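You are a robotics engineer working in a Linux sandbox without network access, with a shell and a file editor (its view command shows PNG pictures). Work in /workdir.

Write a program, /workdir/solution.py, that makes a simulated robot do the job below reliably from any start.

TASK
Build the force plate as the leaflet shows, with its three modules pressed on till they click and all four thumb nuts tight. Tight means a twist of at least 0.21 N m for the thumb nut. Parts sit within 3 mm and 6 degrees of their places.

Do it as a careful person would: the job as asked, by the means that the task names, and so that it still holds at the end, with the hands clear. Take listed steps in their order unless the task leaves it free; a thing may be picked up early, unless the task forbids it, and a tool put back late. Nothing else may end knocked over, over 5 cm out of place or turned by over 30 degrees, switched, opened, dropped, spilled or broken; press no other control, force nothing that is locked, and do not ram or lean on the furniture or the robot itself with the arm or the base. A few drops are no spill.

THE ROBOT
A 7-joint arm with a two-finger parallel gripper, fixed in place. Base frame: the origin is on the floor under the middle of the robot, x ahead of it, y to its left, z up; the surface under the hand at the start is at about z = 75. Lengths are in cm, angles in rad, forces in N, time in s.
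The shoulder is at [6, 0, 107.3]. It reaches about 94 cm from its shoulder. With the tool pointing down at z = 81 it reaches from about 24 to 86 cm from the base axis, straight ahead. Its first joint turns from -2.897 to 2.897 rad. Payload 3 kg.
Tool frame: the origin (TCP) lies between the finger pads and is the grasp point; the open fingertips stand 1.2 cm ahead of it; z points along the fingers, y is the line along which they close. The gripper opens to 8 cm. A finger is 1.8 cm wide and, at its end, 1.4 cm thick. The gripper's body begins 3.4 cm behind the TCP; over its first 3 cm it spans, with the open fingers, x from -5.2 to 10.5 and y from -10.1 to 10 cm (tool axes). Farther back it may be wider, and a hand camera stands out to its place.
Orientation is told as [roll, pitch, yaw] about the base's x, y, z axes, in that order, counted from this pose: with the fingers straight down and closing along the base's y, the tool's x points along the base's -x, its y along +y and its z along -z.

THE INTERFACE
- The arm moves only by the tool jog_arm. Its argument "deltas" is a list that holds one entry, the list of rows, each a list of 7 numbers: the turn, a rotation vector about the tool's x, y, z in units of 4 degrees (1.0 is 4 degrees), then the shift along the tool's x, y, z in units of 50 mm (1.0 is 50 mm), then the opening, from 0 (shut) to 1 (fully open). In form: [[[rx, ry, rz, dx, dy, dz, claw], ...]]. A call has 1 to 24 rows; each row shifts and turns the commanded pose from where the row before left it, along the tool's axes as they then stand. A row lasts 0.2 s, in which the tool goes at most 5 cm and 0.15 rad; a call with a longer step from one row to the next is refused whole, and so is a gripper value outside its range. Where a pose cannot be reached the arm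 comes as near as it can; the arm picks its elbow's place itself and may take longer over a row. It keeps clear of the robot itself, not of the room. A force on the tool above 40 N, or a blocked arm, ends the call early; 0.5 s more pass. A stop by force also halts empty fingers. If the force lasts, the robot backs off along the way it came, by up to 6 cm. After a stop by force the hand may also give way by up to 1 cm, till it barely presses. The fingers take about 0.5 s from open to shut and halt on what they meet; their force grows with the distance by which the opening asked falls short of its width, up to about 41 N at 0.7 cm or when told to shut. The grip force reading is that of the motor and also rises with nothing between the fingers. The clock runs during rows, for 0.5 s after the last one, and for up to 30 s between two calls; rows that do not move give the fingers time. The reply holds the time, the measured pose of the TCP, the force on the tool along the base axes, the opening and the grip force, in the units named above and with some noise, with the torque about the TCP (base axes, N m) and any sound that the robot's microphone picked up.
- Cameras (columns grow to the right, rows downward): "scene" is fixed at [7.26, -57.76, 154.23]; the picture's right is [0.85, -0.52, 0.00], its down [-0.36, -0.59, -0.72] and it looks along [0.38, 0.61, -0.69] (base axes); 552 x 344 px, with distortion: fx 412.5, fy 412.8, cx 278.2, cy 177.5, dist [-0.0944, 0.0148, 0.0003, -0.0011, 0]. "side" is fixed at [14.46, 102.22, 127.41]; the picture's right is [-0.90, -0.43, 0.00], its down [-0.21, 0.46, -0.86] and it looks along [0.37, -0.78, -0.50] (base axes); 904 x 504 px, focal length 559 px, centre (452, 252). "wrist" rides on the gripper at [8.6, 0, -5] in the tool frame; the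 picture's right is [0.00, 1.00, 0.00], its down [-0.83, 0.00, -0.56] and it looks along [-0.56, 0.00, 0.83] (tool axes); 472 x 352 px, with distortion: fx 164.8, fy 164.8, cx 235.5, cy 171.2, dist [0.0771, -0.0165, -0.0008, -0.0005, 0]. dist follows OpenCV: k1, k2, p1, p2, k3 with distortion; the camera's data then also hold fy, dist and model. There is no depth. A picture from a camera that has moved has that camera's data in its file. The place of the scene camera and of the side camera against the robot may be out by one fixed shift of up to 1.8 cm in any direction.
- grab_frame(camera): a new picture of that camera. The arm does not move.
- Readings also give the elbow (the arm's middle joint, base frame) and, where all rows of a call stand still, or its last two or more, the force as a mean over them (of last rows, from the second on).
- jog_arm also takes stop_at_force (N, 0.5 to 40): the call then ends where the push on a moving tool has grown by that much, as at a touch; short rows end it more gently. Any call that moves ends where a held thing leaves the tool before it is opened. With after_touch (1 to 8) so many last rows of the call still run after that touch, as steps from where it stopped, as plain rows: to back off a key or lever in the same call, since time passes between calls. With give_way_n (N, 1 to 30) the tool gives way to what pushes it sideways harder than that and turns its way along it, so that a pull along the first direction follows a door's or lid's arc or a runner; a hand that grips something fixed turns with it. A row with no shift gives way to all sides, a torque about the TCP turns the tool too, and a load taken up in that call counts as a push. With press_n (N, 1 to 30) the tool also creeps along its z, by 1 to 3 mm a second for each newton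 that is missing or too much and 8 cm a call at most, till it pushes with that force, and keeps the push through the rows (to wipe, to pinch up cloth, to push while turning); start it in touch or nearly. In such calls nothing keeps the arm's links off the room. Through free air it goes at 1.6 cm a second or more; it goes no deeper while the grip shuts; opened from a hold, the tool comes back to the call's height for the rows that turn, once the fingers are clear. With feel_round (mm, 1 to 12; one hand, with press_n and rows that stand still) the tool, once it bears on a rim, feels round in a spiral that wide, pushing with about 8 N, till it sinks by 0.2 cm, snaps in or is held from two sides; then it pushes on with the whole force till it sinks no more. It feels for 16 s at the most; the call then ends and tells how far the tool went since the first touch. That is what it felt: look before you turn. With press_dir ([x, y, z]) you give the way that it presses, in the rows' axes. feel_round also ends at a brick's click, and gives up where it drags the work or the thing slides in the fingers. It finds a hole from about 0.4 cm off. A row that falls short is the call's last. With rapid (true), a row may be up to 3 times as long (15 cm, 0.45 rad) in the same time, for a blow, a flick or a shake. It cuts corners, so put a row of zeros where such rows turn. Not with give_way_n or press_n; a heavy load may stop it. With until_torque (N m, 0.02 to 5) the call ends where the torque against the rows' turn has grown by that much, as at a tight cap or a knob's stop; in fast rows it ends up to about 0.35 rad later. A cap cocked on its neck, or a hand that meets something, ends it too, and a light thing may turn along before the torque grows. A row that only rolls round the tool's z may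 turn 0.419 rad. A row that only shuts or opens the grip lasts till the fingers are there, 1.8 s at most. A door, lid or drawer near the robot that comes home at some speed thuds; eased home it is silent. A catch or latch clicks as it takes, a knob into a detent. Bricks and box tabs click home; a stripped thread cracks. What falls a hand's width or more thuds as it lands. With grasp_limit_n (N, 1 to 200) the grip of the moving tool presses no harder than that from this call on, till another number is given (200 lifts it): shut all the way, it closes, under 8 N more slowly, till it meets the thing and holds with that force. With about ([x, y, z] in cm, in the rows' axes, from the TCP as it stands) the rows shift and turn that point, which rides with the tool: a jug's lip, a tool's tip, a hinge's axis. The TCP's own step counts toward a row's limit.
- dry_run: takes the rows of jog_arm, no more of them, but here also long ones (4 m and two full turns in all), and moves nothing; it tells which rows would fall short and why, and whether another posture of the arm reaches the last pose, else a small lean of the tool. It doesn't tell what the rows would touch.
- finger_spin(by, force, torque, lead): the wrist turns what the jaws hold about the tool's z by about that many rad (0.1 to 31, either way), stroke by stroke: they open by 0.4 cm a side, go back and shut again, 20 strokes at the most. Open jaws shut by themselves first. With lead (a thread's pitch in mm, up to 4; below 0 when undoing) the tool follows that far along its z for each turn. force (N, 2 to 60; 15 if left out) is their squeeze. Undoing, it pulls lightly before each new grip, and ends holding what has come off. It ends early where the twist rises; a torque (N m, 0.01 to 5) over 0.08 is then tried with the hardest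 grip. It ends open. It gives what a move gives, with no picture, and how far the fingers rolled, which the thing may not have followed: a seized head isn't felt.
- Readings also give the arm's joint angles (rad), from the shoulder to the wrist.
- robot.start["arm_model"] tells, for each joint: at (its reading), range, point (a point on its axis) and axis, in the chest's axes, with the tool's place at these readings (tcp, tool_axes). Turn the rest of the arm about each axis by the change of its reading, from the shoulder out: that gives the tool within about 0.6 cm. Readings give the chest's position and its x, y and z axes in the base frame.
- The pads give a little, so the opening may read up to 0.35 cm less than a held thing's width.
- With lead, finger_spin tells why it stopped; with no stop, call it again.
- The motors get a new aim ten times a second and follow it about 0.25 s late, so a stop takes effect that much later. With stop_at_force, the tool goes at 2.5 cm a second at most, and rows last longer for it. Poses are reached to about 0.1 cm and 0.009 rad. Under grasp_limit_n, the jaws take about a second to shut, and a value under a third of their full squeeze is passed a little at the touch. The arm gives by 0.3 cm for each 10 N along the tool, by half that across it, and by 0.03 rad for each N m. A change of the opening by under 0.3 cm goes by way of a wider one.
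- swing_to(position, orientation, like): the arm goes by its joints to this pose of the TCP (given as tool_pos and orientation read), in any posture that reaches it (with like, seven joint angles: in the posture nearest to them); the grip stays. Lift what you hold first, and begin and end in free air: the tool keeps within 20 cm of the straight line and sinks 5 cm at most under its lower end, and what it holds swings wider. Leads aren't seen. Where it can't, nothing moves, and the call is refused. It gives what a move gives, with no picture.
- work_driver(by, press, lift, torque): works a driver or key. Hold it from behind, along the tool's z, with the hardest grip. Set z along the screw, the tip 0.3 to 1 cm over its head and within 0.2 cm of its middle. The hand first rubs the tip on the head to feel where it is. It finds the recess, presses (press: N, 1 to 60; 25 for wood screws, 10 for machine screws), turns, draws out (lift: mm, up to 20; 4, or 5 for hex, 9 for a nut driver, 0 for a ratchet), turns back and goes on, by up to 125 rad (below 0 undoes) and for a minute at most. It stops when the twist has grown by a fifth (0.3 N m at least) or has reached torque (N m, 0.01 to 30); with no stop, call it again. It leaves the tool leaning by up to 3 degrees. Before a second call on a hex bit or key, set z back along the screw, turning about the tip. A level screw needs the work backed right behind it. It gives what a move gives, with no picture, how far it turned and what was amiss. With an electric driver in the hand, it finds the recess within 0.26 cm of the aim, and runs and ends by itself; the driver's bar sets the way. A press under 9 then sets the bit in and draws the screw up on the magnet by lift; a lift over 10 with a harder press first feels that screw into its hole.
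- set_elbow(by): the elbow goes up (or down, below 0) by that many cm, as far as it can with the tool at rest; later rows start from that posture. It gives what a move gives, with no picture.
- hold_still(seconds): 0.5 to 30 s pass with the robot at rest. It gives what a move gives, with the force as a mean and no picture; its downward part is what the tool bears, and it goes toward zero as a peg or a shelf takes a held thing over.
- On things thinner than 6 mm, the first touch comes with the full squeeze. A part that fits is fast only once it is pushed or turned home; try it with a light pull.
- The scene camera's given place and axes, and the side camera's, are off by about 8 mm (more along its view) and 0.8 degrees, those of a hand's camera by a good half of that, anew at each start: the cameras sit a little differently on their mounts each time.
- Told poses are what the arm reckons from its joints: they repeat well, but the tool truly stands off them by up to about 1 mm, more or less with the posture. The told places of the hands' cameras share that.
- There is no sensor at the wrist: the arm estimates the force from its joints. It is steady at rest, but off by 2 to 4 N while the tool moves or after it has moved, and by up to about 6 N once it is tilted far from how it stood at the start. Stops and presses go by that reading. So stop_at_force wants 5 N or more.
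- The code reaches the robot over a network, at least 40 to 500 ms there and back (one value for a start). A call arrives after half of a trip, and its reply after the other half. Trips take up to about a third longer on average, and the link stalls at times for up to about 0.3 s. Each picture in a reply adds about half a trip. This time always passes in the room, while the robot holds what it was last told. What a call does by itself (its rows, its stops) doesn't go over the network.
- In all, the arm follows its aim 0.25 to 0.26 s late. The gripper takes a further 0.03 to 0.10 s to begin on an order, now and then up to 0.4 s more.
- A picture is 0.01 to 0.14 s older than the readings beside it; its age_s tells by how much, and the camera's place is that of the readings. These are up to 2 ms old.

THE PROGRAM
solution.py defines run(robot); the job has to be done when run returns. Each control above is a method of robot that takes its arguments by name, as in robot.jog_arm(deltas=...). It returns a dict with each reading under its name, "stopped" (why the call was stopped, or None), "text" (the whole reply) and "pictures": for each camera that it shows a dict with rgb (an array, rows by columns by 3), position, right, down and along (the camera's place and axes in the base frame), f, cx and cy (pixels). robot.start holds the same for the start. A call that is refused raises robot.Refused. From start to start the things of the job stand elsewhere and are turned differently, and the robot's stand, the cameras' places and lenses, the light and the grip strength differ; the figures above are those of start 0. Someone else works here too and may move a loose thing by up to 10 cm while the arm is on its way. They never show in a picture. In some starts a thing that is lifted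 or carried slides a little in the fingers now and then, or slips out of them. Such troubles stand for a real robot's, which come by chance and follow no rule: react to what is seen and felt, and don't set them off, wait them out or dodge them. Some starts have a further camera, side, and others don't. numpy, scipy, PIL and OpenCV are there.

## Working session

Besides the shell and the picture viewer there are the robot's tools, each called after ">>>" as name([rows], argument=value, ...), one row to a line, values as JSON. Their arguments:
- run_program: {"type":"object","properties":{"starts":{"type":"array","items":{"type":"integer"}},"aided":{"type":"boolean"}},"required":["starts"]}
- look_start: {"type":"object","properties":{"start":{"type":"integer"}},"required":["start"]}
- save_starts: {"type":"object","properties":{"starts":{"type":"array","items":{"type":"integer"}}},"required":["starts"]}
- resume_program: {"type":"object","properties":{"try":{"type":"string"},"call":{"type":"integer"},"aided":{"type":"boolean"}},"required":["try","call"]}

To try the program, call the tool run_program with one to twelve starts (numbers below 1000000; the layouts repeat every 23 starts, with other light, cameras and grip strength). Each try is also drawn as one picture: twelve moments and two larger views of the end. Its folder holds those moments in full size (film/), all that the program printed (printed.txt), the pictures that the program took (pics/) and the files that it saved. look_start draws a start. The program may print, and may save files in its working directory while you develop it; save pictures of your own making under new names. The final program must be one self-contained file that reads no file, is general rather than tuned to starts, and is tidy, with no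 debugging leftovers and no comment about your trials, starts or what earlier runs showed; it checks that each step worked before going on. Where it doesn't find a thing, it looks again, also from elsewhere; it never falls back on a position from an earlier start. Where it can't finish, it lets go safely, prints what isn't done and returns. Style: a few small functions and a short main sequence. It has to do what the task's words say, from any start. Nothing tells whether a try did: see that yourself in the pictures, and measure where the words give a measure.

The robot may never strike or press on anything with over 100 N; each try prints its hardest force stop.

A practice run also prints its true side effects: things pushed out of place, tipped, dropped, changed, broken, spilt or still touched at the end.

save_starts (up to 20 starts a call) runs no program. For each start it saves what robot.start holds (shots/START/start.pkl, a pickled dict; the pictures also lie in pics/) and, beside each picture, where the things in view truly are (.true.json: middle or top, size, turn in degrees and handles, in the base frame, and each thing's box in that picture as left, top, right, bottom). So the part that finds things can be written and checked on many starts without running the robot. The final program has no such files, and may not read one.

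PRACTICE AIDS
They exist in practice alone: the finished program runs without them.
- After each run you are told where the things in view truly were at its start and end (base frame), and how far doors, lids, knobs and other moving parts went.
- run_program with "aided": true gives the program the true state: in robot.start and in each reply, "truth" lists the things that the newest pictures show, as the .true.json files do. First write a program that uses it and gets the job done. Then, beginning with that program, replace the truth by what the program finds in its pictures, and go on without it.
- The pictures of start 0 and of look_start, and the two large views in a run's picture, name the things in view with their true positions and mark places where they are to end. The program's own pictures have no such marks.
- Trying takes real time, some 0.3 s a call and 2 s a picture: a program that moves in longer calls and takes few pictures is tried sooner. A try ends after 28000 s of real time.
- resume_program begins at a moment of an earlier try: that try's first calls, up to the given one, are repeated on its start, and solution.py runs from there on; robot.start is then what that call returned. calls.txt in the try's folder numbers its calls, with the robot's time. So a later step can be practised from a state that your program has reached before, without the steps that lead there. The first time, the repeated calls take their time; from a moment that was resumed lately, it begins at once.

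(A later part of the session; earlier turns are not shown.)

View /tmp/a.png

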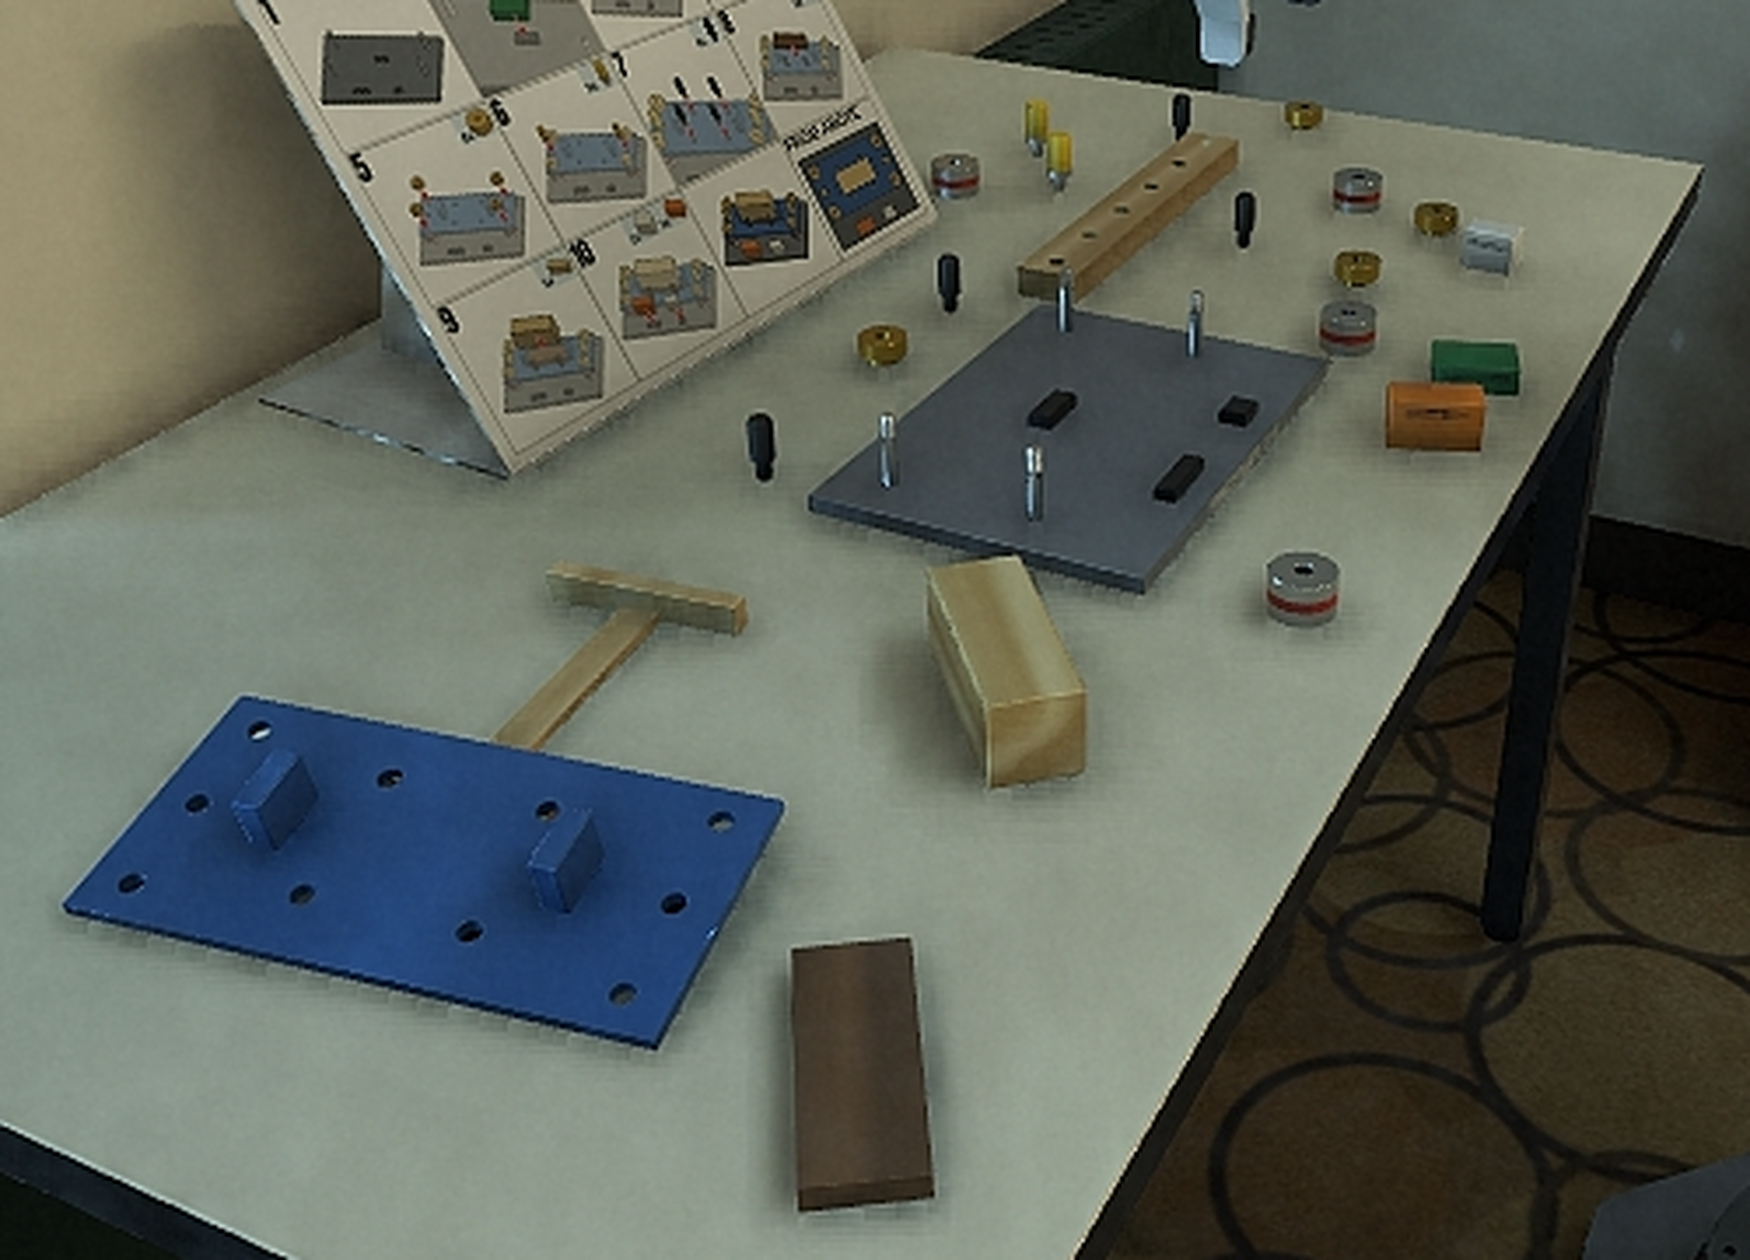

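View /tmp/b.png

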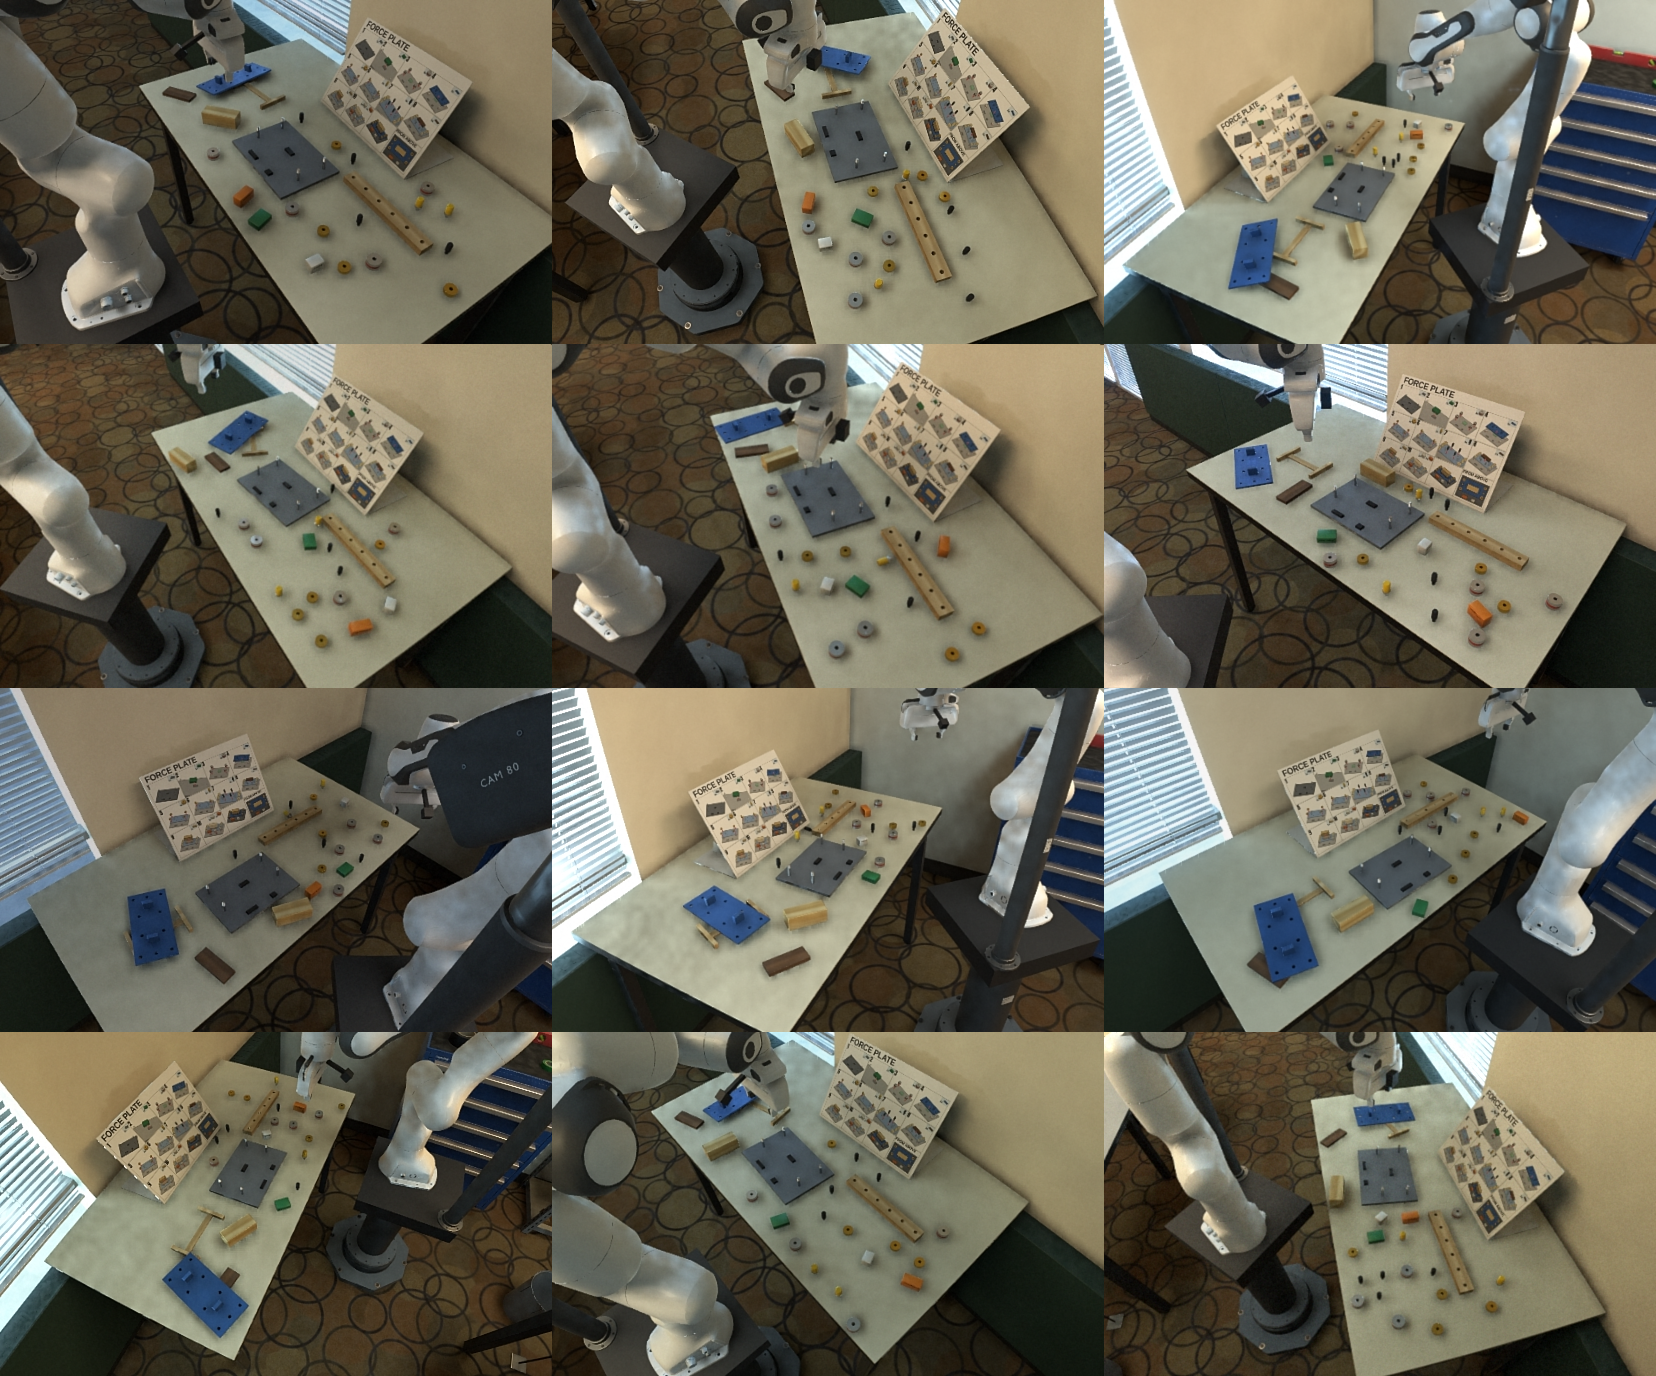

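```bash
cd /workdir; python3 -c "
import json,glob,pickle,numpy as np
for s in list(range(26))+[46]:
    things={}
    for c in ['scene','wrist','side']:
        d=json.load(open(f'shots/{s}/pics/000_{c}.true.json'))
        for t in d['things']:
            things[(t['name'],tuple(t['centre']))]=t
    st=pickle.load(open(f'shots/{s}/start.pkl','rb'))
    T=list(things.values())
    g=lambda n:[t for t in T if t['name']==n][0]
    b=g('force plate base');d=g('deck plate');bb=g('backing board');p=g('pine test piece')
    sh=np.array(st['arm_model']['point'][0])+st['chest position']
    r=[np.hypot(t['centre'][0]-6,t['centre'][1]) for t in T]
    print(s,'sh',sh.round(1),'tcp',st['tool_pos'],st['orientation'],'base',b['centre'],b['yaw'],'deck',d['centre'],d['yaw'],d['tilt'],d['foot_top_z'],'r %.0f-%.0f'%(min(r),max(r)),[ (t['name'],t['tilt'],t['foot_top_z']) for t in T if (t['tilt'] or t['foot_top_z'][0]!=75.0) and t is not d], list(st['pictures']))
"
python3 -c "
import pickle
for s in range(0,26,3):
    st=pickle.load(open(f'/workdir/shots/{s}/start.pkl','rb'))
    p=st['pictures']['wrist']
    print(s,(p['position']-st['tool_pos']).round(2),p['along'],p['f'],p['fy'],p['cx'],p['cy'],p['dist'],p['rgb'].shape, st['pictures']['scene']['rgb'].shape, st['pictures']['scene']['f'])
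"

```

```text
0 sh [  6.    0.  107.3] tcp [42.16, 23.99, 103.25] [0.0, 0.0, 0.0] base [55.0, 15.0, 77.6] -90.0 deck [62.2, 59.3, 77.6] -171.0 10 [75.0, 80.2] r 32-82 [] ['scene', 'wrist', 'side']
1 sh [  6.   -0.  107.3] tcp [30.36, 38.23, 102.24] [0.0, 0.0, 0.0] base [42.1, 46.2, 77.6] -46.0 deck [19.2, 74.4, 78.2] -175.0 7 [75.0, 81.3] r 41-84 [] ['scene', 'wrist', 'side']
2 sh [  6.   -0.  107.3] tcp [46.9, 10.17, 102.19] [-0.002, -0.002, 0.0] base [37.3, 39.5, 77.6] 137.0 deck [20.1, 76.7, 77.6] 164.0 10 [75.0, 80.2] r 45-85 [] ['scene', 'wrist', 'side']
3 sh [  6.   -0.  107.3] tcp [25.23, 47.74, 109.33] [0.0, 0.0, 0.002] base [48.5, 43.7, 77.6] -38.0 deck [23.9, 71.9, 78.0] -111.0 6 [75.0, 81.1] r 37-87 [] ['scene', 'wrist', 'side']
4 sh [  6.    0.  107.3] tcp [37.43, 41.61, 100.65] [0.0, 0.0, 0.0] base [33.6, 51.7, 77.6] -45.0 deck [-5.2, 76.1, 76.6] 53.0 0 [75.0, 78.2] r 37-78 [('vibration sensor', 92, [74.6, 77.2])] ['scene', 'wrist', 'side']
5 sh [  6.   -0.  107.3] tcp [37.43, 41.54, 106.67] [-0.002, 0.002, 0.002] base [50.2, 49.6, 77.6] -45.0 deck [13.1, 76.5, 76.6] 103.0 0 [75.0, 78.2] r 45-86 [] ['scene', 'wrist', 'side']
6 sh [  6.    0.  107.3] tcp [49.39, -1.29, 99.24] [0.0, 0.0, 0.0] base [38.2, 46.6, 77.6] -48.0 deck [24.4, 73.7, 77.6] 22.0 5 [75.0, 80.1] r 37-89 [('vibration sensor', 92, [74.6, 77.2])] ['scene', 'wrist', 'side']
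7 sh [  6.    0.  107.3] tcp [51.57, 7.61, 109.57] [0.0, 0.0, 0.0] base [35.4, 49.5, 77.6] -45.0 deck [20.4, 82.6, 77.4] -148.0 4 [75.0, 79.9] r 40-84 [('fence peg', 90, [74.8, 76.5])] ['scene', 'wrist', 'side']
8 sh [  6.   -0.  107.3] tcp [47.27, -24.05, 108.22] [0.002, 0.0, -0.002] base [45.2, 19.7, 77.6] -92.0 deck [47.5, 60.2, 78.1] 163.0 1 [76.2, 80.0] r 36-77 [] ['scene', 'wrist', 'side']
9 sh [  6.   -0.  107.3] tcp [39.31, 11.86, 107.27] [0.0, 0.0, 0.0] base [56.0, 26.0, 77.6] -89.0 deck [48.1, 72.3, 77.8] -18.0 4 [75.8, 79.9] r 36-84 [] ['scene', 'wrist', 'side']
10 sh [  6.   -0.  107.3] tcp [48.85, 25.28, 106.36] [0.0, 0.0, 0.0] base [54.5, 27.9, 77.6] -94.0 deck [59.8, 65.7, 77.7] -177.0 9 [75.0, 80.5] r 32-85 [] ['scene', 'wrist', 'side']
11 sh [  6.    0.  107.3] tcp [28.34, 46.73, 106.06] [0.0, 0.0, 0.0] base [31.7, 45.1, 77.6] -52.0 deck [12.9, 74.8, 77.9] 45.0 7 [75.1, 80.7] r 33-80 [] ['scene', 'wrist', 'side']
12 sh [  6.   -0.  107.3] tcp [43.75, 20.96, 107.08] [0.0, 0.0, -0.005] base [63.5, 31.7, 77.6] -112.0 deck [64.9, 67.5, 78.2] -126.0 0 [76.6, 79.8] r 46-90 [] ['scene', 'wrist', 'side']
13 sh [  6.    0.  107.3] tcp [41.23, 15.51, 103.23] [-0.002, 0.0, 0.0] base [45.2, 39.3, 77.6] -49.0 deck [27.8, 79.4, 78.1] -85.0 6 [75.0, 81.2] r 42-82 [] ['scene', 'wrist', 'side']
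14 sh [  6.   -0.  107.3] tcp [5.35, 51.3, 105.96] [0.002, 0.0, 0.0] base [39.8, 53.6, 77.6] 137.0 deck [5.3, 83.8, 76.6] -146.0 0 [75.0, 78.2] r 37-84 [] ['scene', 'wrist', 'side']
15 sh [  6.    0.  107.3] tcp [39.13, 12.4, 108.69] [0.0, 0.0, 0.0] base [42.4, 35.4, 77.6] -45.0 deck [21.8, 60.0, 78.1] -69.0 4 [75.6, 80.6] r 33-78 [] ['scene', 'wrist', 'side']
16 sh [  6.    0.  107.3] tcp [45.93, 19.13, 102.92] [0.0, 0.0, 0.0] base [47.3, 35.9, 77.6] -3.0 deck [45.9, 76.1, 77.4] -159.0 4 [75.0, 79.8] r 26-86 [] ['scene', 'wrist', 'side']
17 sh [  6.   -0.  107.3] tcp [51.51, -1.47, 105.68] [0.0, 0.0, 0.0] base [47.3, 35.1, 77.6] -48.0 deck [15.3, 68.4, 77.7] -165.0 5 [75.0, 80.4] r 35-86 [('vibration sensor', 92, [74.6, 77.2])] ['scene', 'wrist', 'side']
18 sh [  6.    0.  107.3] tcp [40.74, 12.99, 106.27] [0.002, -0.002, -0.002] base [40.5, 39.6, 77.6] -108.0 deck [13.9, 69.4, 77.8] 88.0 5 [75.0, 80.7] r 38-84 [] ['scene', 'wrist', 'side']
19 sh [  6.    0.  107.3] tcp [44.42, -17.58, 105.45] [0.0, 0.0, 0.0] base [46.0, 38.9, 77.6] -45.0 deck [26.6, 74.1, 78.0] 51.0 8 [75.6, 80.3] r 36-81 [] ['scene', 'wrist', 'side']
20 sh [  6.    0.  107.3] tcp [38.93, 40.21, 100.94] [0.0, 0.0, 0.0] base [38.9, 46.0, 77.6] -45.0 deck [16.1, 70.4, 77.9] 48.0 2 [75.8, 80.0] r 41-76 [] ['scene', 'wrist', 'side']
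21 sh [  6.    0.  107.3] tcp [45.1, 21.97, 106.98] [0.0, 0.0, 0.0] base [34.4, 52.9, 77.6] -51.0 deck [11.9, 73.8, 77.5] 31.0 2 [75.4, 79.6] r 38-82 [] ['scene', 'wrist', 'side']
22 sh [  6.    0.  107.3] tcp [7.34, 46.74, 98.81] [0.0, 0.0, 0.0] base [37.2, 44.4, 77.6] -42.0 deck [21.2, 69.2, 77.1] 44.0 2 [75.0, 79.2] r 38-77 [] ['scene', 'wrist', 'side']
23 sh [  6.    0.  107.3] tcp [51.19, -14.62, 108.67] [0.0, 0.002, -0.002] base [55.0, 15.0, 77.6] -90.0 deck [62.2, 59.4, 77.6] -171.0 10 [75.0, 80.2] r 32-82 [] ['scene', 'wrist', 'side']
24 sh [  6.    0.  107.3] tcp [41.04, 25.86, 105.95] [0.0, 0.0, 0.0] base [42.1, 46.2, 77.6] -46.0 deck [19.2, 74.4, 78.2] -175.0 7 [75.0, 81.3] r 41-84 [] ['scene', 'wrist', 'side']
25 sh [  6.    0.  107.3] tcp [38.95, 28.85, 107.26] [-0.002, 0.0, 0.003] base [37.3, 39.5, 77.6] 137.0 deck [20.0, 76.7, 77.6] 164.0 10 [75.0, 80.2] r 45-85 [] ['scene', 'wrist', 'side']
46 sh [  6.    0.  107.3] tcp [45.18, -17.66, 103.26] [0.0, 0.002, 0.0] base [55.0, 15.0, 77.6] -90.0 deck [62.2, 59.4, 77.6] -171.0 10 [75.0, 80.2] r 32-82 [] ['scene', 'wrist', 'side']
0 [-8.64  0.02  5.1 ] [ 0.5607 -0.     -0.828 ] 164.8 164.8 235.5 171.2 [ 0.0771 -0.0165 -0.0008 -0.0005  0.    ] (352, 472, 3) (344, 552, 3) 412.5
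3 [-8.65 -0.03  5.09] [ 0.5608  0.0011 -0.828 ] 164.8 164.8 235.5 171.2 [ 0.0771 -0.0165 -0.0008 -0.0005  0.    ] (352, 472, 3) (344, 552, 3) 331.8
6 [-8.6   0.04  5.09] [ 0.5635 -0.0014 -0.8261] 164.8 164.8 235.5 171.2 [ 0.0771 -0.0165 -0.0008 -0.0005  0.    ] (352, 472, 3) (344, 552, 3) 356.5
9 [-8.61 -0.03  5.1 ] [ 5.618e-01 -3.000e-04 -8.273e-01] 164.8 164.8 235.5 171.2 [ 0.0771 -0.0165 -0.0008 -0.0005  0.    ] (352, 472, 3) (344, 552, 3) 311.1
12 [-8.62  0.07  5.12] [ 0.5619 -0.0016 -0.8272] 164.8 164.8 235.5 171.2 [ 0.0771 -0.0165 -0.0008 -0.0005  0.    ] (352, 472, 3) (344, 552, 3) 433.9
15 [-8.6   0.    5.09] [ 0.5621  0.0009 -0.8271] 164.8 164.8 235.5 171.2 [ 0.0771 -0.0165 -0.0008 -0.0005  0.    ] (352, 472, 3) (344, 552, 3) 378.8
18 [-8.66  0.02  5.07] [ 0.5633  0.0011 -0.8263] 164.8 164.8 235.5 171.2 [ 0.0771 -0.0165 -0.0008 -0.0005  0.    ] (352, 472, 3) (344, 552, 3) 424.8
21 [-8.61 -0.01  5.1 ] [ 0.5622 -0.0009 -0.8271] 164.8 164.8 235.5 171.2 [ 0.0771 -0.0165 -0.0008 -0.0005  0.    ] (352, 472, 3) (344, 552, 3) 349.2
24 [-8.62  0.03  5.08] [ 5.623e-01 -8.000e-04 -8.269e-01] 164.8 164.8 235.5 171.2 [ 0.0771 -0.0165 -0.0008 -0.0005  0.    ] (352, 472, 3) (344, 552, 3) 433.9
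```

```bash
mkdir -p /workdir/dev; cd /workdir; cat > dev/util.py <<'EOF'
import json, pickle, numpy as np, cv2
from PIL import Image
def load(p):
    c=json.load(open(p.replace('.png','.json')))
    c={k:(np.array(v) if isinstance(v,list) else v) for k,v in c.items()}
    c['rgb']=np.array(Image.open(p).convert('RGB'))
    return c
def K(c): return np.array([[c['f'],0,c['cx']],[0,c.get('fy',c['f']),c['cy']],[0,0,1.]])
def Rc(c): return np.array([c['right'],c['down'],c['along']],float).T
def rays(c,uv):
    uv=np.array(uv,float).reshape(-1,1,2)
    n=cv2.undistortPointsIter(uv,K(c),np.array(c.get('dist',np.zeros(5)),float),None,None,(3,50,1e-9)).reshape(-1,2)
    d=np.c_[n,np.ones(len(n))]@Rc(c).T
    return d/np.linalg.norm(d,axis=1,keepdims=True)
def proj(c,P):
    q=(np.array(P,float).reshape(-1,3)-c['position'])@Rc(c)
    return cv2.projectPoints(q,np.zeros(3),np.zeros(3),K(c),np.array(c.get('dist',np.zeros(5)),float))[0].reshape(-1,2)
def onz(c,uv,z):
    d=rays(c,uv); return c['position']+d*((z-c['position'][2])/d[:,2:3])
def tri(obs):
    A=np.zeros((3,3));b=np.zeros(3)
    for c,uv in obs:
        d=rays(c,uv)[0];M=np.eye(3)-np.outer(d,d);A+=M;b+=M@c['position']
    return np.linalg.solve(A,b)
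def truth(s):
    things={}
    for c in ['scene','wrist','side']:
        d=json.load(open(f'/workdir/shots/{s}/pics/000_{c}.true.json'))
        for t in d['things']: things[(t['name'],tuple(t['centre']))]=t
    return list(things.values())
EOF
cd dev; python3 -c "
from util import *
a=load('../shots/0/pics/000_scene.png');b=load('../shots/0/pics/000_side.png')
for u,v in [((366,17),(198,84)),((472,81),(349,44)),((406,178),(408,162)),((321,107),(286,236))]:
    print(tri([(a,u),(b,v)]))
print(onz(b,[(626,147),(400,114),(421,503),(0,352)],75))
print(onz(a,[(140,84),(292,40),(316,262),(323,231),(344,266),(450,290),(337,145)],76))
"

```

```text
[ 94.643876    33.17175896 103.88823697]
[ 92.47680784  -8.84044827 103.90667591]
[78.03494108 -8.42594745 78.09987655]
[80.28533062 32.83766741 76.87561524]
[[ 33.93206999 -51.36733389  75.        ]
 [105.72038335 -52.10649825  75.        ]
 [ 33.38386666  69.68697168  75.        ]
 [ 98.98652472  73.90809552  75.        ]]
[[ 32.34812546  79.27235361  76.        ]
 [ 98.42184446  79.70165913  76.        ]
 [ 42.52618548 -16.60039754  76.        ]
 [ 49.11404516 -10.17825633  76.        ]
 [ 47.26200953 -20.80990038  76.        ]
 [ 63.05824836 -38.13320279  76.        ]
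 [ 71.83646818  14.02407685  76.        ]]
```

```bash
cd /workdir; cat > dev/lib0.py <<'EOF'
import time, pickle
import numpy as np
from scipy.spatial.transform import Rotation as Rot
R0 = np.diag([-1.0, 1.0, -1.0])
def rpy(r,p,y): return Rot.from_euler('xyz',[r,p,y]).as_matrix()@R0
class Arm:
    def __init__(s, robot):
        s.r=robot; s.last=robot.start; s.claw=1.0
    @property
    def p(s): return np.array(s.last['tool_pos'],float)
    @property
    def R(s): return rpy(*s.last['orientation'])
    def rows(s,p0,Ra,p1,Rb,step=4.0,turn=0.14,claw=None):
        rv=Rot.from_matrix(Ra.T@Rb).as_rotvec()
        n=int(max(1,np.ceil(np.linalg.norm(p1-p0)/step),np.ceil(np.linalg.norm(rv)/turn)))
        out=[];R=Ra
        for i in range(n):
            out.append([*(rv/n/np.radians(4)),*(R.T@(p1-p0)/n/5),s.claw])
            R=R@Rot.from_rotvec(rv/n).as_matrix()
        return [[float(v) for v in r] for r in out]
    def jog(s,rows,**kw):
        t=time.time()
        s.last=s.r.jog_arm(deltas=[rows],**kw)
        L=s.last
        print('jog',len(rows),kw,'t',L['time_s'],L['tool_pos'],L['orientation'],'F',L['contact_force'],'T',L['torque'],'gap',L['finger_gap'],L['grip_force'],'stop',L['stopped'],'real %.1f'%(time.time()-t))
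        return L
    def go(s,p,R=None,step=4.0,**kw):
        R=s.R if R is None else R
        rows=s.rows(s.p,s.R,np.array(p,float),R,step)
        for i in range(0,len(rows),24):
            L=s.jog(rows[i:i+24],**kw)
            if L['stopped']: break
        return L
    def grip(s,claw,n=1,**kw):
        s.claw=claw
        return s.jog([[0,0,0,0,0,0,claw]]*n,**kw)
    def pic(s,cam='wrist'):
        t=time.time()
        L=s.r.grab_frame(camera=cam)
        print('pic real %.1f'%(time.time()-t))
        return L
EOF
cat dev/lib0.py > solution.py; cat >> solution.py <<'EOF'
def run(robot):
    a=Arm(robot)
    print([m for m in dir(robot) if not m.startswith('_')])
    print(robot.start.get('truth'))
    n=np.array([-0.87,0.04,0.5]); up=np.array([0.5,0,0.87])
    R=rpy(0,-0.25,0)
    first=True
    for c,d in [((0,0),22),((10,6),13),((-10,6),13),((-10,-4),13),((10,-4),13)]:
        P=np.array([86.5,12.5+c[0],90.5])+up*c[1]
        cam=P+n*d*1.35+up*0
        tcp=cam-R@np.array([8.6,0,-5])
        L=a.go(tcp,R)
        if first:
            print({k:v for k,v in L.items() if k not in('pictures','truth')}); print(type(L['pictures']),list(L['pictures']))
        L=a.pic()
        if first:
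            print({k:v for k,v in L.items() if k not in('pictures','truth')}); print(list(L['pictures']))
        first=False
    a.go([50,-18,92],rpy(0,0,0))
    a.go([48,-18,84],rpy(0,0,0))
    L=a.pic()
    for t in L['truth']: print(t)
    a.go([57,15,88],rpy(0,0,0))
    L=a.pic()
    for t in L['truth']: print(t)
    a.go([64,59,88],rpy(0,0,0))
    L=a.pic()
    for t in L['truth']: print(t)
EOF
```

```text
(no output)
```

>>> run_program(starts=[0], aided=true)

```text
start 0: the program ran to its end; ended at 24 s after 17 calls; force stops 0; side effects: none; picture: runs/003_start0/film.png
truly, at the start (base frame, cm): force plate base middle [55.0, 15.0, 77.6], turned -90.0 degrees; load ring middle [38.4, 26.0, 76.1], turned 18.0 degrees; load ring middle [80.0, -16.0, 76.1], turned -154.0 degrees; load ring middle [52.9, -25.6, 76.1], turned 19.0 degrees; load ring middle [46.0, -3.2, 76.1], turned 159.0 degrees; deck plate middle [62.2, 59.3, 77.6], turned -171.0 degrees; fence peg middle [69.3, -32.6, 76.8], turned -155.0 degrees; fence peg middle [57.4, -15.1, 76.8], turned -173.0 degrees; fence peg middle [68.7, 26.2, 76.8], turned 63.0 degrees; fence peg middle [70.1, 2.8, 76.8], turned 33.0 degrees; vibration sensor middle [73.3, -19.3, 77.1], turned -149.0 degrees; vibration sensor middle [77.9, -25.0, 77.1], turned -26.0 degrees; backing board middle [42.0, 60.8, 75.6], turned -57.0 degrees; pine test piece middle [47.5, 39.2, 77.2], turned -48.0 degrees; amplifier module middle [37.6, -1.6, 75.9], turned 19.0 degrees; battery module middle [37.7, 6.6, 76.5], turned 21.0 degrees
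truly, at the end (base frame, cm): force plate base middle [55.0, 15.0, 77.6], turned -90.0 degrees; load ring middle [38.4, 26.0, 76.1], turned 18.0 degrees; load ring middle [80.0, -16.0, 76.1], turned -154.0 degrees; load ring middle [52.9, -25.6, 76.1], turned 19.0 degrees; load ring middle [46.0, -3.2, 76.1], turned 159.0 degrees; deck plate middle [62.2, 59.3, 77.6], turned -171.0 degrees; fence peg middle [69.3, -32.6, 76.8], turned -155.0 degrees; fence peg middle [57.4, -15.1, 76.8], turned -173.0 degrees; fence peg middle [68.7, 26.2, 76.8], turned 63.0 degrees; fence peg middle [70.1, 2.8, 76.8], turned 33.0 degrees; vibration sensor middle [73.3, -19.3, 77.1], turned -149.0 degrees; vibration sensor middle [77.9, -25.0, 77.1], turned -26.0 degrees; backing board middle [42.0, 60.8, 75.6], turned -57.0 degrees; pine test piece middle [47.5, 39.2, 77.2], turned -48.0 degrees; amplifier module middle [37.6, -1.6, 75.9], turned 19.0 degrees; battery module middle [37.7, 6.6, 76.5], turned 21.0 degrees
 -1.6, 75.9], 'size': [5.0, 3.6, 1.8], 'yaw': 19.0, 'tilt': 0, 'foot_top_z': [75.0, 76.8]}
{'name': 'battery module', 'centre': [37.7, 6.6, 76.5], 'size': [5.2, 2.6, 3.0], 'yaw': 21.0, 'tilt': 0, 'foot_top_z': [75.0, 78.0]}
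jog 12 {} t 23.2 [63.49, 56.71, 88.1] [0.002, 0.0, 0.002] F [0.5, 0.3, 2.2] T [-0.28, 0.23, 0.03] gap 8.0 0.2 stop None real 2.6
pic real 1.4
{'name': 'force plate base', 'centre': [55.0, 15.0, 77.6], 'size': [27.0, 19.0, 5.2], 'yaw': -90.0, 'tilt': 0, 'foot_top_z': [75.0, 80.2]}
{'name': 'load ring', 'centre': [38.4, 26.0, 76.1], 'size': [3.4, 3.4, 2.2], 'yaw': 18.0, 'tilt': 0, 'foot_top_z': [75.0, 77.2]}
{'name': 'load ring', 'centre': [80.0, -16.0, 76.1], 'size': [3.4, 3.4, 2.2], 'yaw': -154.0, 'tilt': 0, 'foot_top_z': [75.0, 77.2]}
{'name': 'load ring', 'centre': [52.9, -25.6, 76.1], 'size': [3.4, 3.4, 2.2], 'yaw': 19.0, 'tilt': 0, 'foot_top_z': [75.0, 77.2]}
{'name': 'load ring', 'centre': [46.0, -3.2, 76.1], 'size': [3.4, 3.4, 2.2], 'yaw': 159.0, 'tilt': 0, 'foot_top_z': [75.0, 77.2]}
{'name': 'deck plate', 'centre': [62.2, 59.3, 77.6], 'size': [25.0, 11.6, 3.2], 'yaw': -171.0, 'tilt': 10, 'foot_top_z': [75.0, 80.2]}
{'name': 'fence peg', 'centre': [69.3, -32.6, 76.8], 'size': [1.4, 1.4, 3.7], 'yaw': -155.0, 'tilt': 0, 'foot_top_z': [75.0, 78.7]}
{'name': 'fence peg', 'centre': [57.4, -15.1, 76.8], 'size': [1.4, 1.4, 3.7], 'yaw': -173.0, 'tilt': 0, 'foot_top_z': [75.0, 78.7]}
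{'name': 'fence peg', 'centre': [68.7, 26.2, 76.8], 'size': [1.4, 1.4, 3.7], 'yaw': 63.0, 'tilt': 0, 'foot_top_z': [75.0, 78.7]}
{'name': 'fence peg', 'centre': [70.1, 2.8, 76.8], 'size': [1.4, 1.4, 3.7], 'yaw': 33.0, 'tilt': 0, 'foot_top_z': [75.0, 78.7]}
{'name': 'vibration sensor', 'centre': [73.3, -19.3, 77.1], 'size': [1.9, 1.9, 4.2], 'yaw': -149.0, 'tilt': 0, 'foot_top_z': [75.0, 79.2]}
{'name': 'vibration sensor', 'centre': [77.9, -25.0, 77.1], 'size': [1.9, 1.9, 4.2], 'yaw': -26.0, 'tilt': 0, 'foot_top_z': [75.0, 79.2]}
{'name': 'backing board', 'centre': [42.0, 60.8, 75.6], 'size': [11.2, 4.4, 1.2], 'yaw': -57.0, 'tilt': 0, 'foot_top_z': [75.0, 76.2]}
{'name': 'pine test piece', 'centre': [47.5, 39.2, 77.2], 'size': [11.2, 4.4, 4.4], 'yaw': -48.0, 'tilt': 0, 'foot_top_z': [75.0, 79.4]}
{'name': 'amplifier module', 'centre': [37.6, -1.6, 75.9], 'size': [5.0, 3.6, 1.8], 'yaw': 19.0, 'tilt': 0, 'foot_top_z': [75.0, 76.8]}
{'name': 'battery module', 'centre': [37.7, 6.6, 76.5], 'size': [5.2, 2.6, 3.0], 'yaw': 21.0, 'tilt': 0, 'foot_top_z': [75.0, 78.0]}
```

```bash
cd /workdir; ls runs/*/ runs/003_start0/pics; grep -v "^{'name'" runs/003_start0/printed.txt | cut -c1-1200; cat runs/003_start0/calls.txt | cut -c1-200
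```

```text
runs/003_start0/:
calls.txt
film
film.png
pics
printed.txt
solution.py

runs/003_start0/pics:
000_scene.json
000_scene.png
000_side.json
000_side.png
000_wrist.json
000_wrist.png
002_wrist.json
002_wrist.png
004_wrist.json
004_wrist.png
007_wrist.json
007_wrist.png
009_wrist.json
009_wrist.png
011_wrist.json
011_wrist.png
015_wrist.json
015_wrist.png
017_wrist.json
017_wrist.png
020_wrist.json
020_wrist.png
['Refused', 'start']
[{'name': 'force plate base', 'centre': [55.0, 15.0, 77.6], 'size': [27.0, 19.0, 5.2], 'yaw': -90.0, 'tilt': 0, 'foot_top_z': [75.0, 80.2]}, {'name': 'load ring', 'centre': [38.4, 26.0, 76.1], 'size': [3.4, 3.4, 2.2], 'yaw': 18.0, 'tilt': 0, 'foot_top_z': [75.0, 77.2]}, {'name': 'load ring', 'centre': [80.0, -16.0, 76.1], 'size': [3.4, 3.4, 2.2], 'yaw': -154.0, 'tilt': 0, 'foot_top_z': [75.0, 77.2]}, {'name': 'load ring', 'centre': [52.9, -25.6, 76.1], 'size': [3.4, 3.4, 2.2], 'yaw': 19.0, 'tilt': 0, 'foot_top_z': [75.0, 77.2]}, {'name': 'load ring', 'centre': [46.0, -3.2, 76.1], 'size': [3.4, 3.4, 2.2], 'yaw': 159.0, 'tilt': 0, 'foot_top_z': [75.0, 77.2]}, {'name': 'deck plate', 'centre': [62.2, 59.3, 77.6], 'size': [25.0, 11.6, 3.2], 'yaw': -171.0, 'tilt': 10, 'foot_top_z': [75.0, 80.2]}, {'name': 'fence peg', 'centre': [69.3, -32.6, 76.8], 'size': [1.4, 1.4, 3.7], 'yaw': -155.0, 'tilt': 0, 'foot_top_z': [75.0, 78.7]}, {'name': 'fence peg', 'centre': [57.4, -15.1, 76.8], 'size': [1.4, 1.4, 3.7], 'yaw': -173.0, 'tilt': 0, 'foot_top_z': [75.0, 78.7]}, {'name': 'fence peg', 'centre': [68.7, 26.2, 76.8], 'size': [1.4, 1.4, 3.7], 'yaw': 63.0, 'tilt': 0, 'foot_top_z': [75.0, 78.7]}, {'
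jog 8 {} t 2.3 [70.3, 13.59, 102.64] [-0.002, -0.243, 0.004] F [-1.1, 0.5, 2.0] T [-0.28, 0.12, -0.04] gap 8.0 0.1 stop None real 1.5
{'stopped': None, 'text': "time_s: 2.3\ntool_pos: [70.3, 13.59, 102.64]\norientation: [-0.002, -0.243, 0.004]\ncontact_force: [-1.1, 0.5, 2.0]\ntorque: [-0.28, 0.12, -0.04]\nfinger_gap: 8.0\ngrip_force: 0.1\njoint angles: [0.339, 0.26, -0.129, 1.918, -0.028, 0.728, 0.234]\nelbow: [21.51, 4.31, 135.69]\njoints allow a turn about the tool's z of: [1.92, -4.014]\nchest position: [-0.01, 0.02, 107.3]\nchest axes: [[1.0, 0.0, 0.0], [0.0, 1.0, 0.0], [0.0, 0.0, 1.0]]", 'time_s': 2.3, 'tool_pos': [70.3, 13.59, 102.64], 'orientation': [-0.002, -0.243, 0.004], 'contact_force': [-1.1, 0.5, 2.0], 'torque': [-0.28, 0.12, -0.04], 'finger_gap': 8.0, 'grip_force': 0.1, 'joint angles': [0.339, 0.26, -0.129, 1.918, -0.028, 0.728, 0.234], 'elbow': [21.51, 4.31, 135.69], "joints allow a turn about the tool's z of": [1.92, -4.014], 'chest position': [-0.01, 0.02, 107.3], 'chest axes': [[1.0, 0.0, 0.0], [0.0, 1.0, 0.0], [0.0, 0.0, 1.0]]}
<class 'dict'> []
pic real 1.0
{'stopped': None, 'text': 'taken', 'taken': ''}
['wrist']
jog 5 {} t 4.5 [83.74, 23.24, 101.93] [0.0, -0.253, 0.0] F [0.8, 1.6, 3.6] T [-0.26, 0.06, 0.09] gap 8.0 0.1 stop None real 1.2
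pic real 1.0
jog 6 {} t 6.8 [83.69, 3.27, 101.64] [0.005, -0.256, -0.003] F [-0.2, 1.2, 2.9] T [-0.23, 0.12, 0.12] gap 8.0 0.1 stop None real 1.3
pic real 1.1
jog 3 {} t 8.6 [78.78, 3.03, 93.16] [-0.004, -0.253, -0.005] F [-0.4, -0.2, 1.3] T [-0.03, 0.06, 0.14] gap 8.0 0.0 stop None real 1.1
pic real 0.8
jog 6 {} t 11.0 [78.76, 23.27, 93.03] [-0.002, -0.243, 0.002] F [1.2, 1.8, 2.6] T [-0.38, 0.24, 0.16] gap 8.0 0.1 stop None real 1.4
pic real 0.8
jog 13 {} t 14.9 [50.05, -18.11, 91.87] [0.003, -0.007, 0.005] F [0.9, 0.6, 1.4] T [-0.37, 0.1, 0.06] gap 8.0 0.0 stop None real 2.3
jog 3 {} t 16.3 [48.01, -17.92, 83.98] [-0.002, 0.003, -0.005] F [0.3, 0.5, 1.7] T [-0.14, 0.22, 0.07] gap 8.0 0.1 stop None real 1.4
pic real 0.9
jog 9 {} t 19.3 [56.91, 15.07, 88.04] [-0.002, 0.002, 0.0] F [0.1, 1.3, 2.5] T [-0.31, -0.03, 0.13] gap 8.0 0.0 stop None real 1.7
pic real 1.0
jog 12 {} t 23.2 [63.49, 56.71, 88.1] [0.002, 0.0, 0.002] F [0.5, 0.3, 2.2] T [-0.28, 0.23, 0.03] gap 8.0 0.2 stop None real 2.6
pic real 1.4
1 2.3 s jog_arm
2 2.5 s grab_frame
3 4.5 s jog_arm
4 4.7 s grab_frame
5 6.8 s jog_arm
6 7.1 s grab_frame
7 8.6 s jog_arm
8 8.9 s grab_frame
9 11.0 s jog_arm
10 11.2 s grab_frame
11 14.9 s jog_arm
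12 16.3 s jog_arm
13 16.6 s grab_frame
14 19.3 s jog_arm
15 19.5 s grab_frame
16 23.2 s jog_arm
17 23.5 s grab_frame
```

View /workdir/runs/003_start0/film.png

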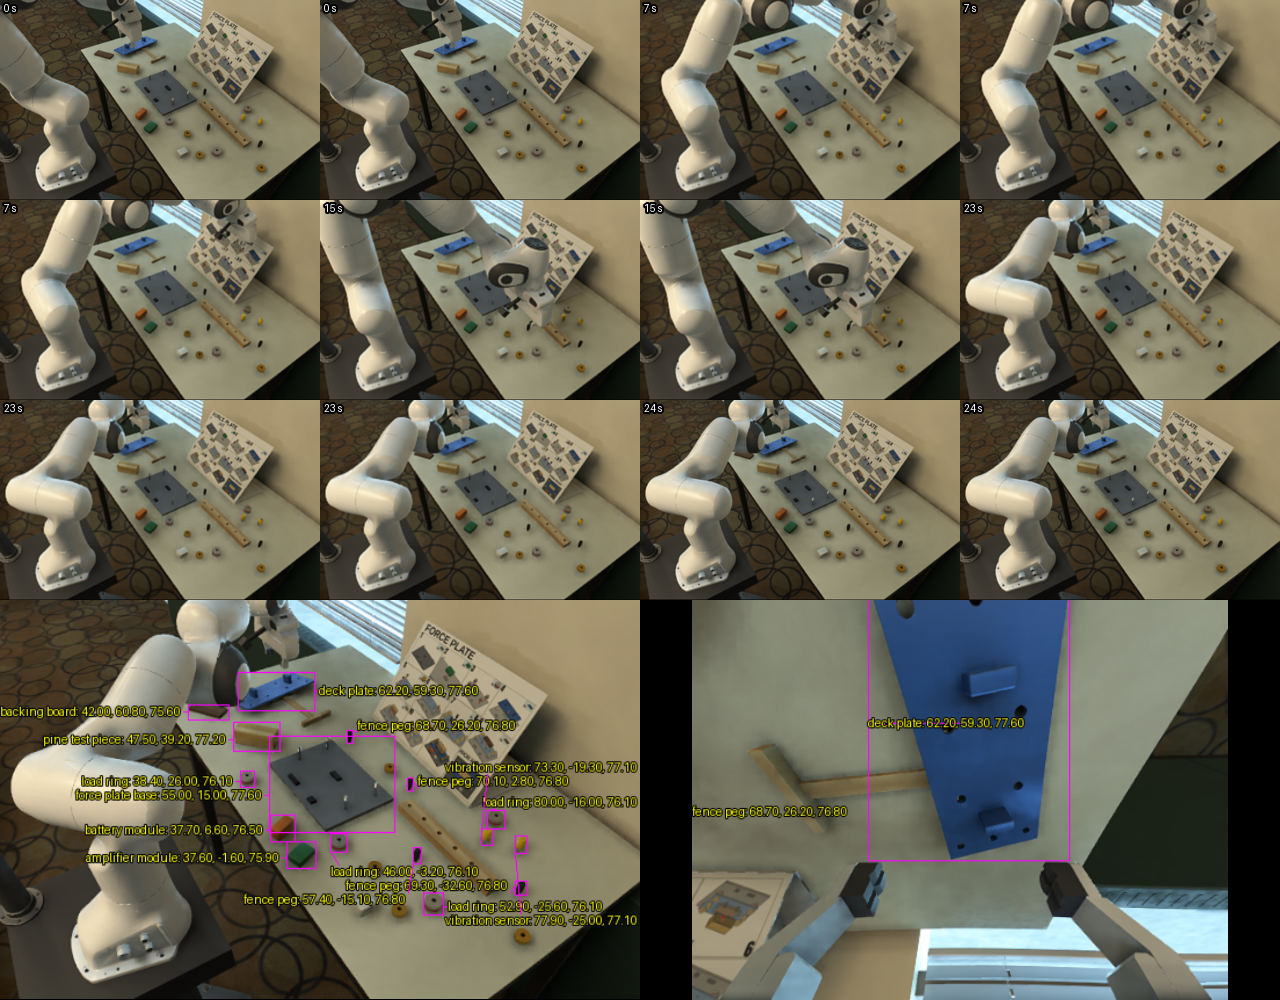

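```bash
cd /workdir; cat > dev/mont.py <<'EOF'
import sys
from PIL import Image, ImageDraw
# usage: mont.py out cols scale rot files...
out,cols,sc,rot=sys.argv[1],int(sys.argv[2]),float(sys.argv[3]),int(sys.argv[4])
ims=[Image.open(f).convert('RGB').rotate(rot) for f in sys.argv[5:]]
W,H=int(max(i.width for i in ims)*sc),int(max(i.height for i in ims)*sc)
m=Image.new('RGB',(W*cols,H*((len(ims)+cols-1)//cols)))
for k,i in enumerate(ims):
    m.paste(i.resize((int(i.width*sc),int(i.height*sc)),Image.LANCZOS),((k%cols)*W,(k//cols)*H))
    ImageDraw.Draw(m).text(((k%cols)*W+3,(k//cols)*H+3),sys.argv[5+k].split('/')[-1][:-4],fill=(255,255,0))
m.save(out)
EOF
P=runs/003_start0/pics; python3 dev/mont.py /tmp/a.png 2 2 180 $P/004_wrist.png $P/007_wrist.png $P/011_wrist.png $P/009_wrist.png;  python3 dev/mont.py /tmp/b.png 2 2 180 $P/015_wrist.png $P/017_wrist.png
```

```text
(no output)
```

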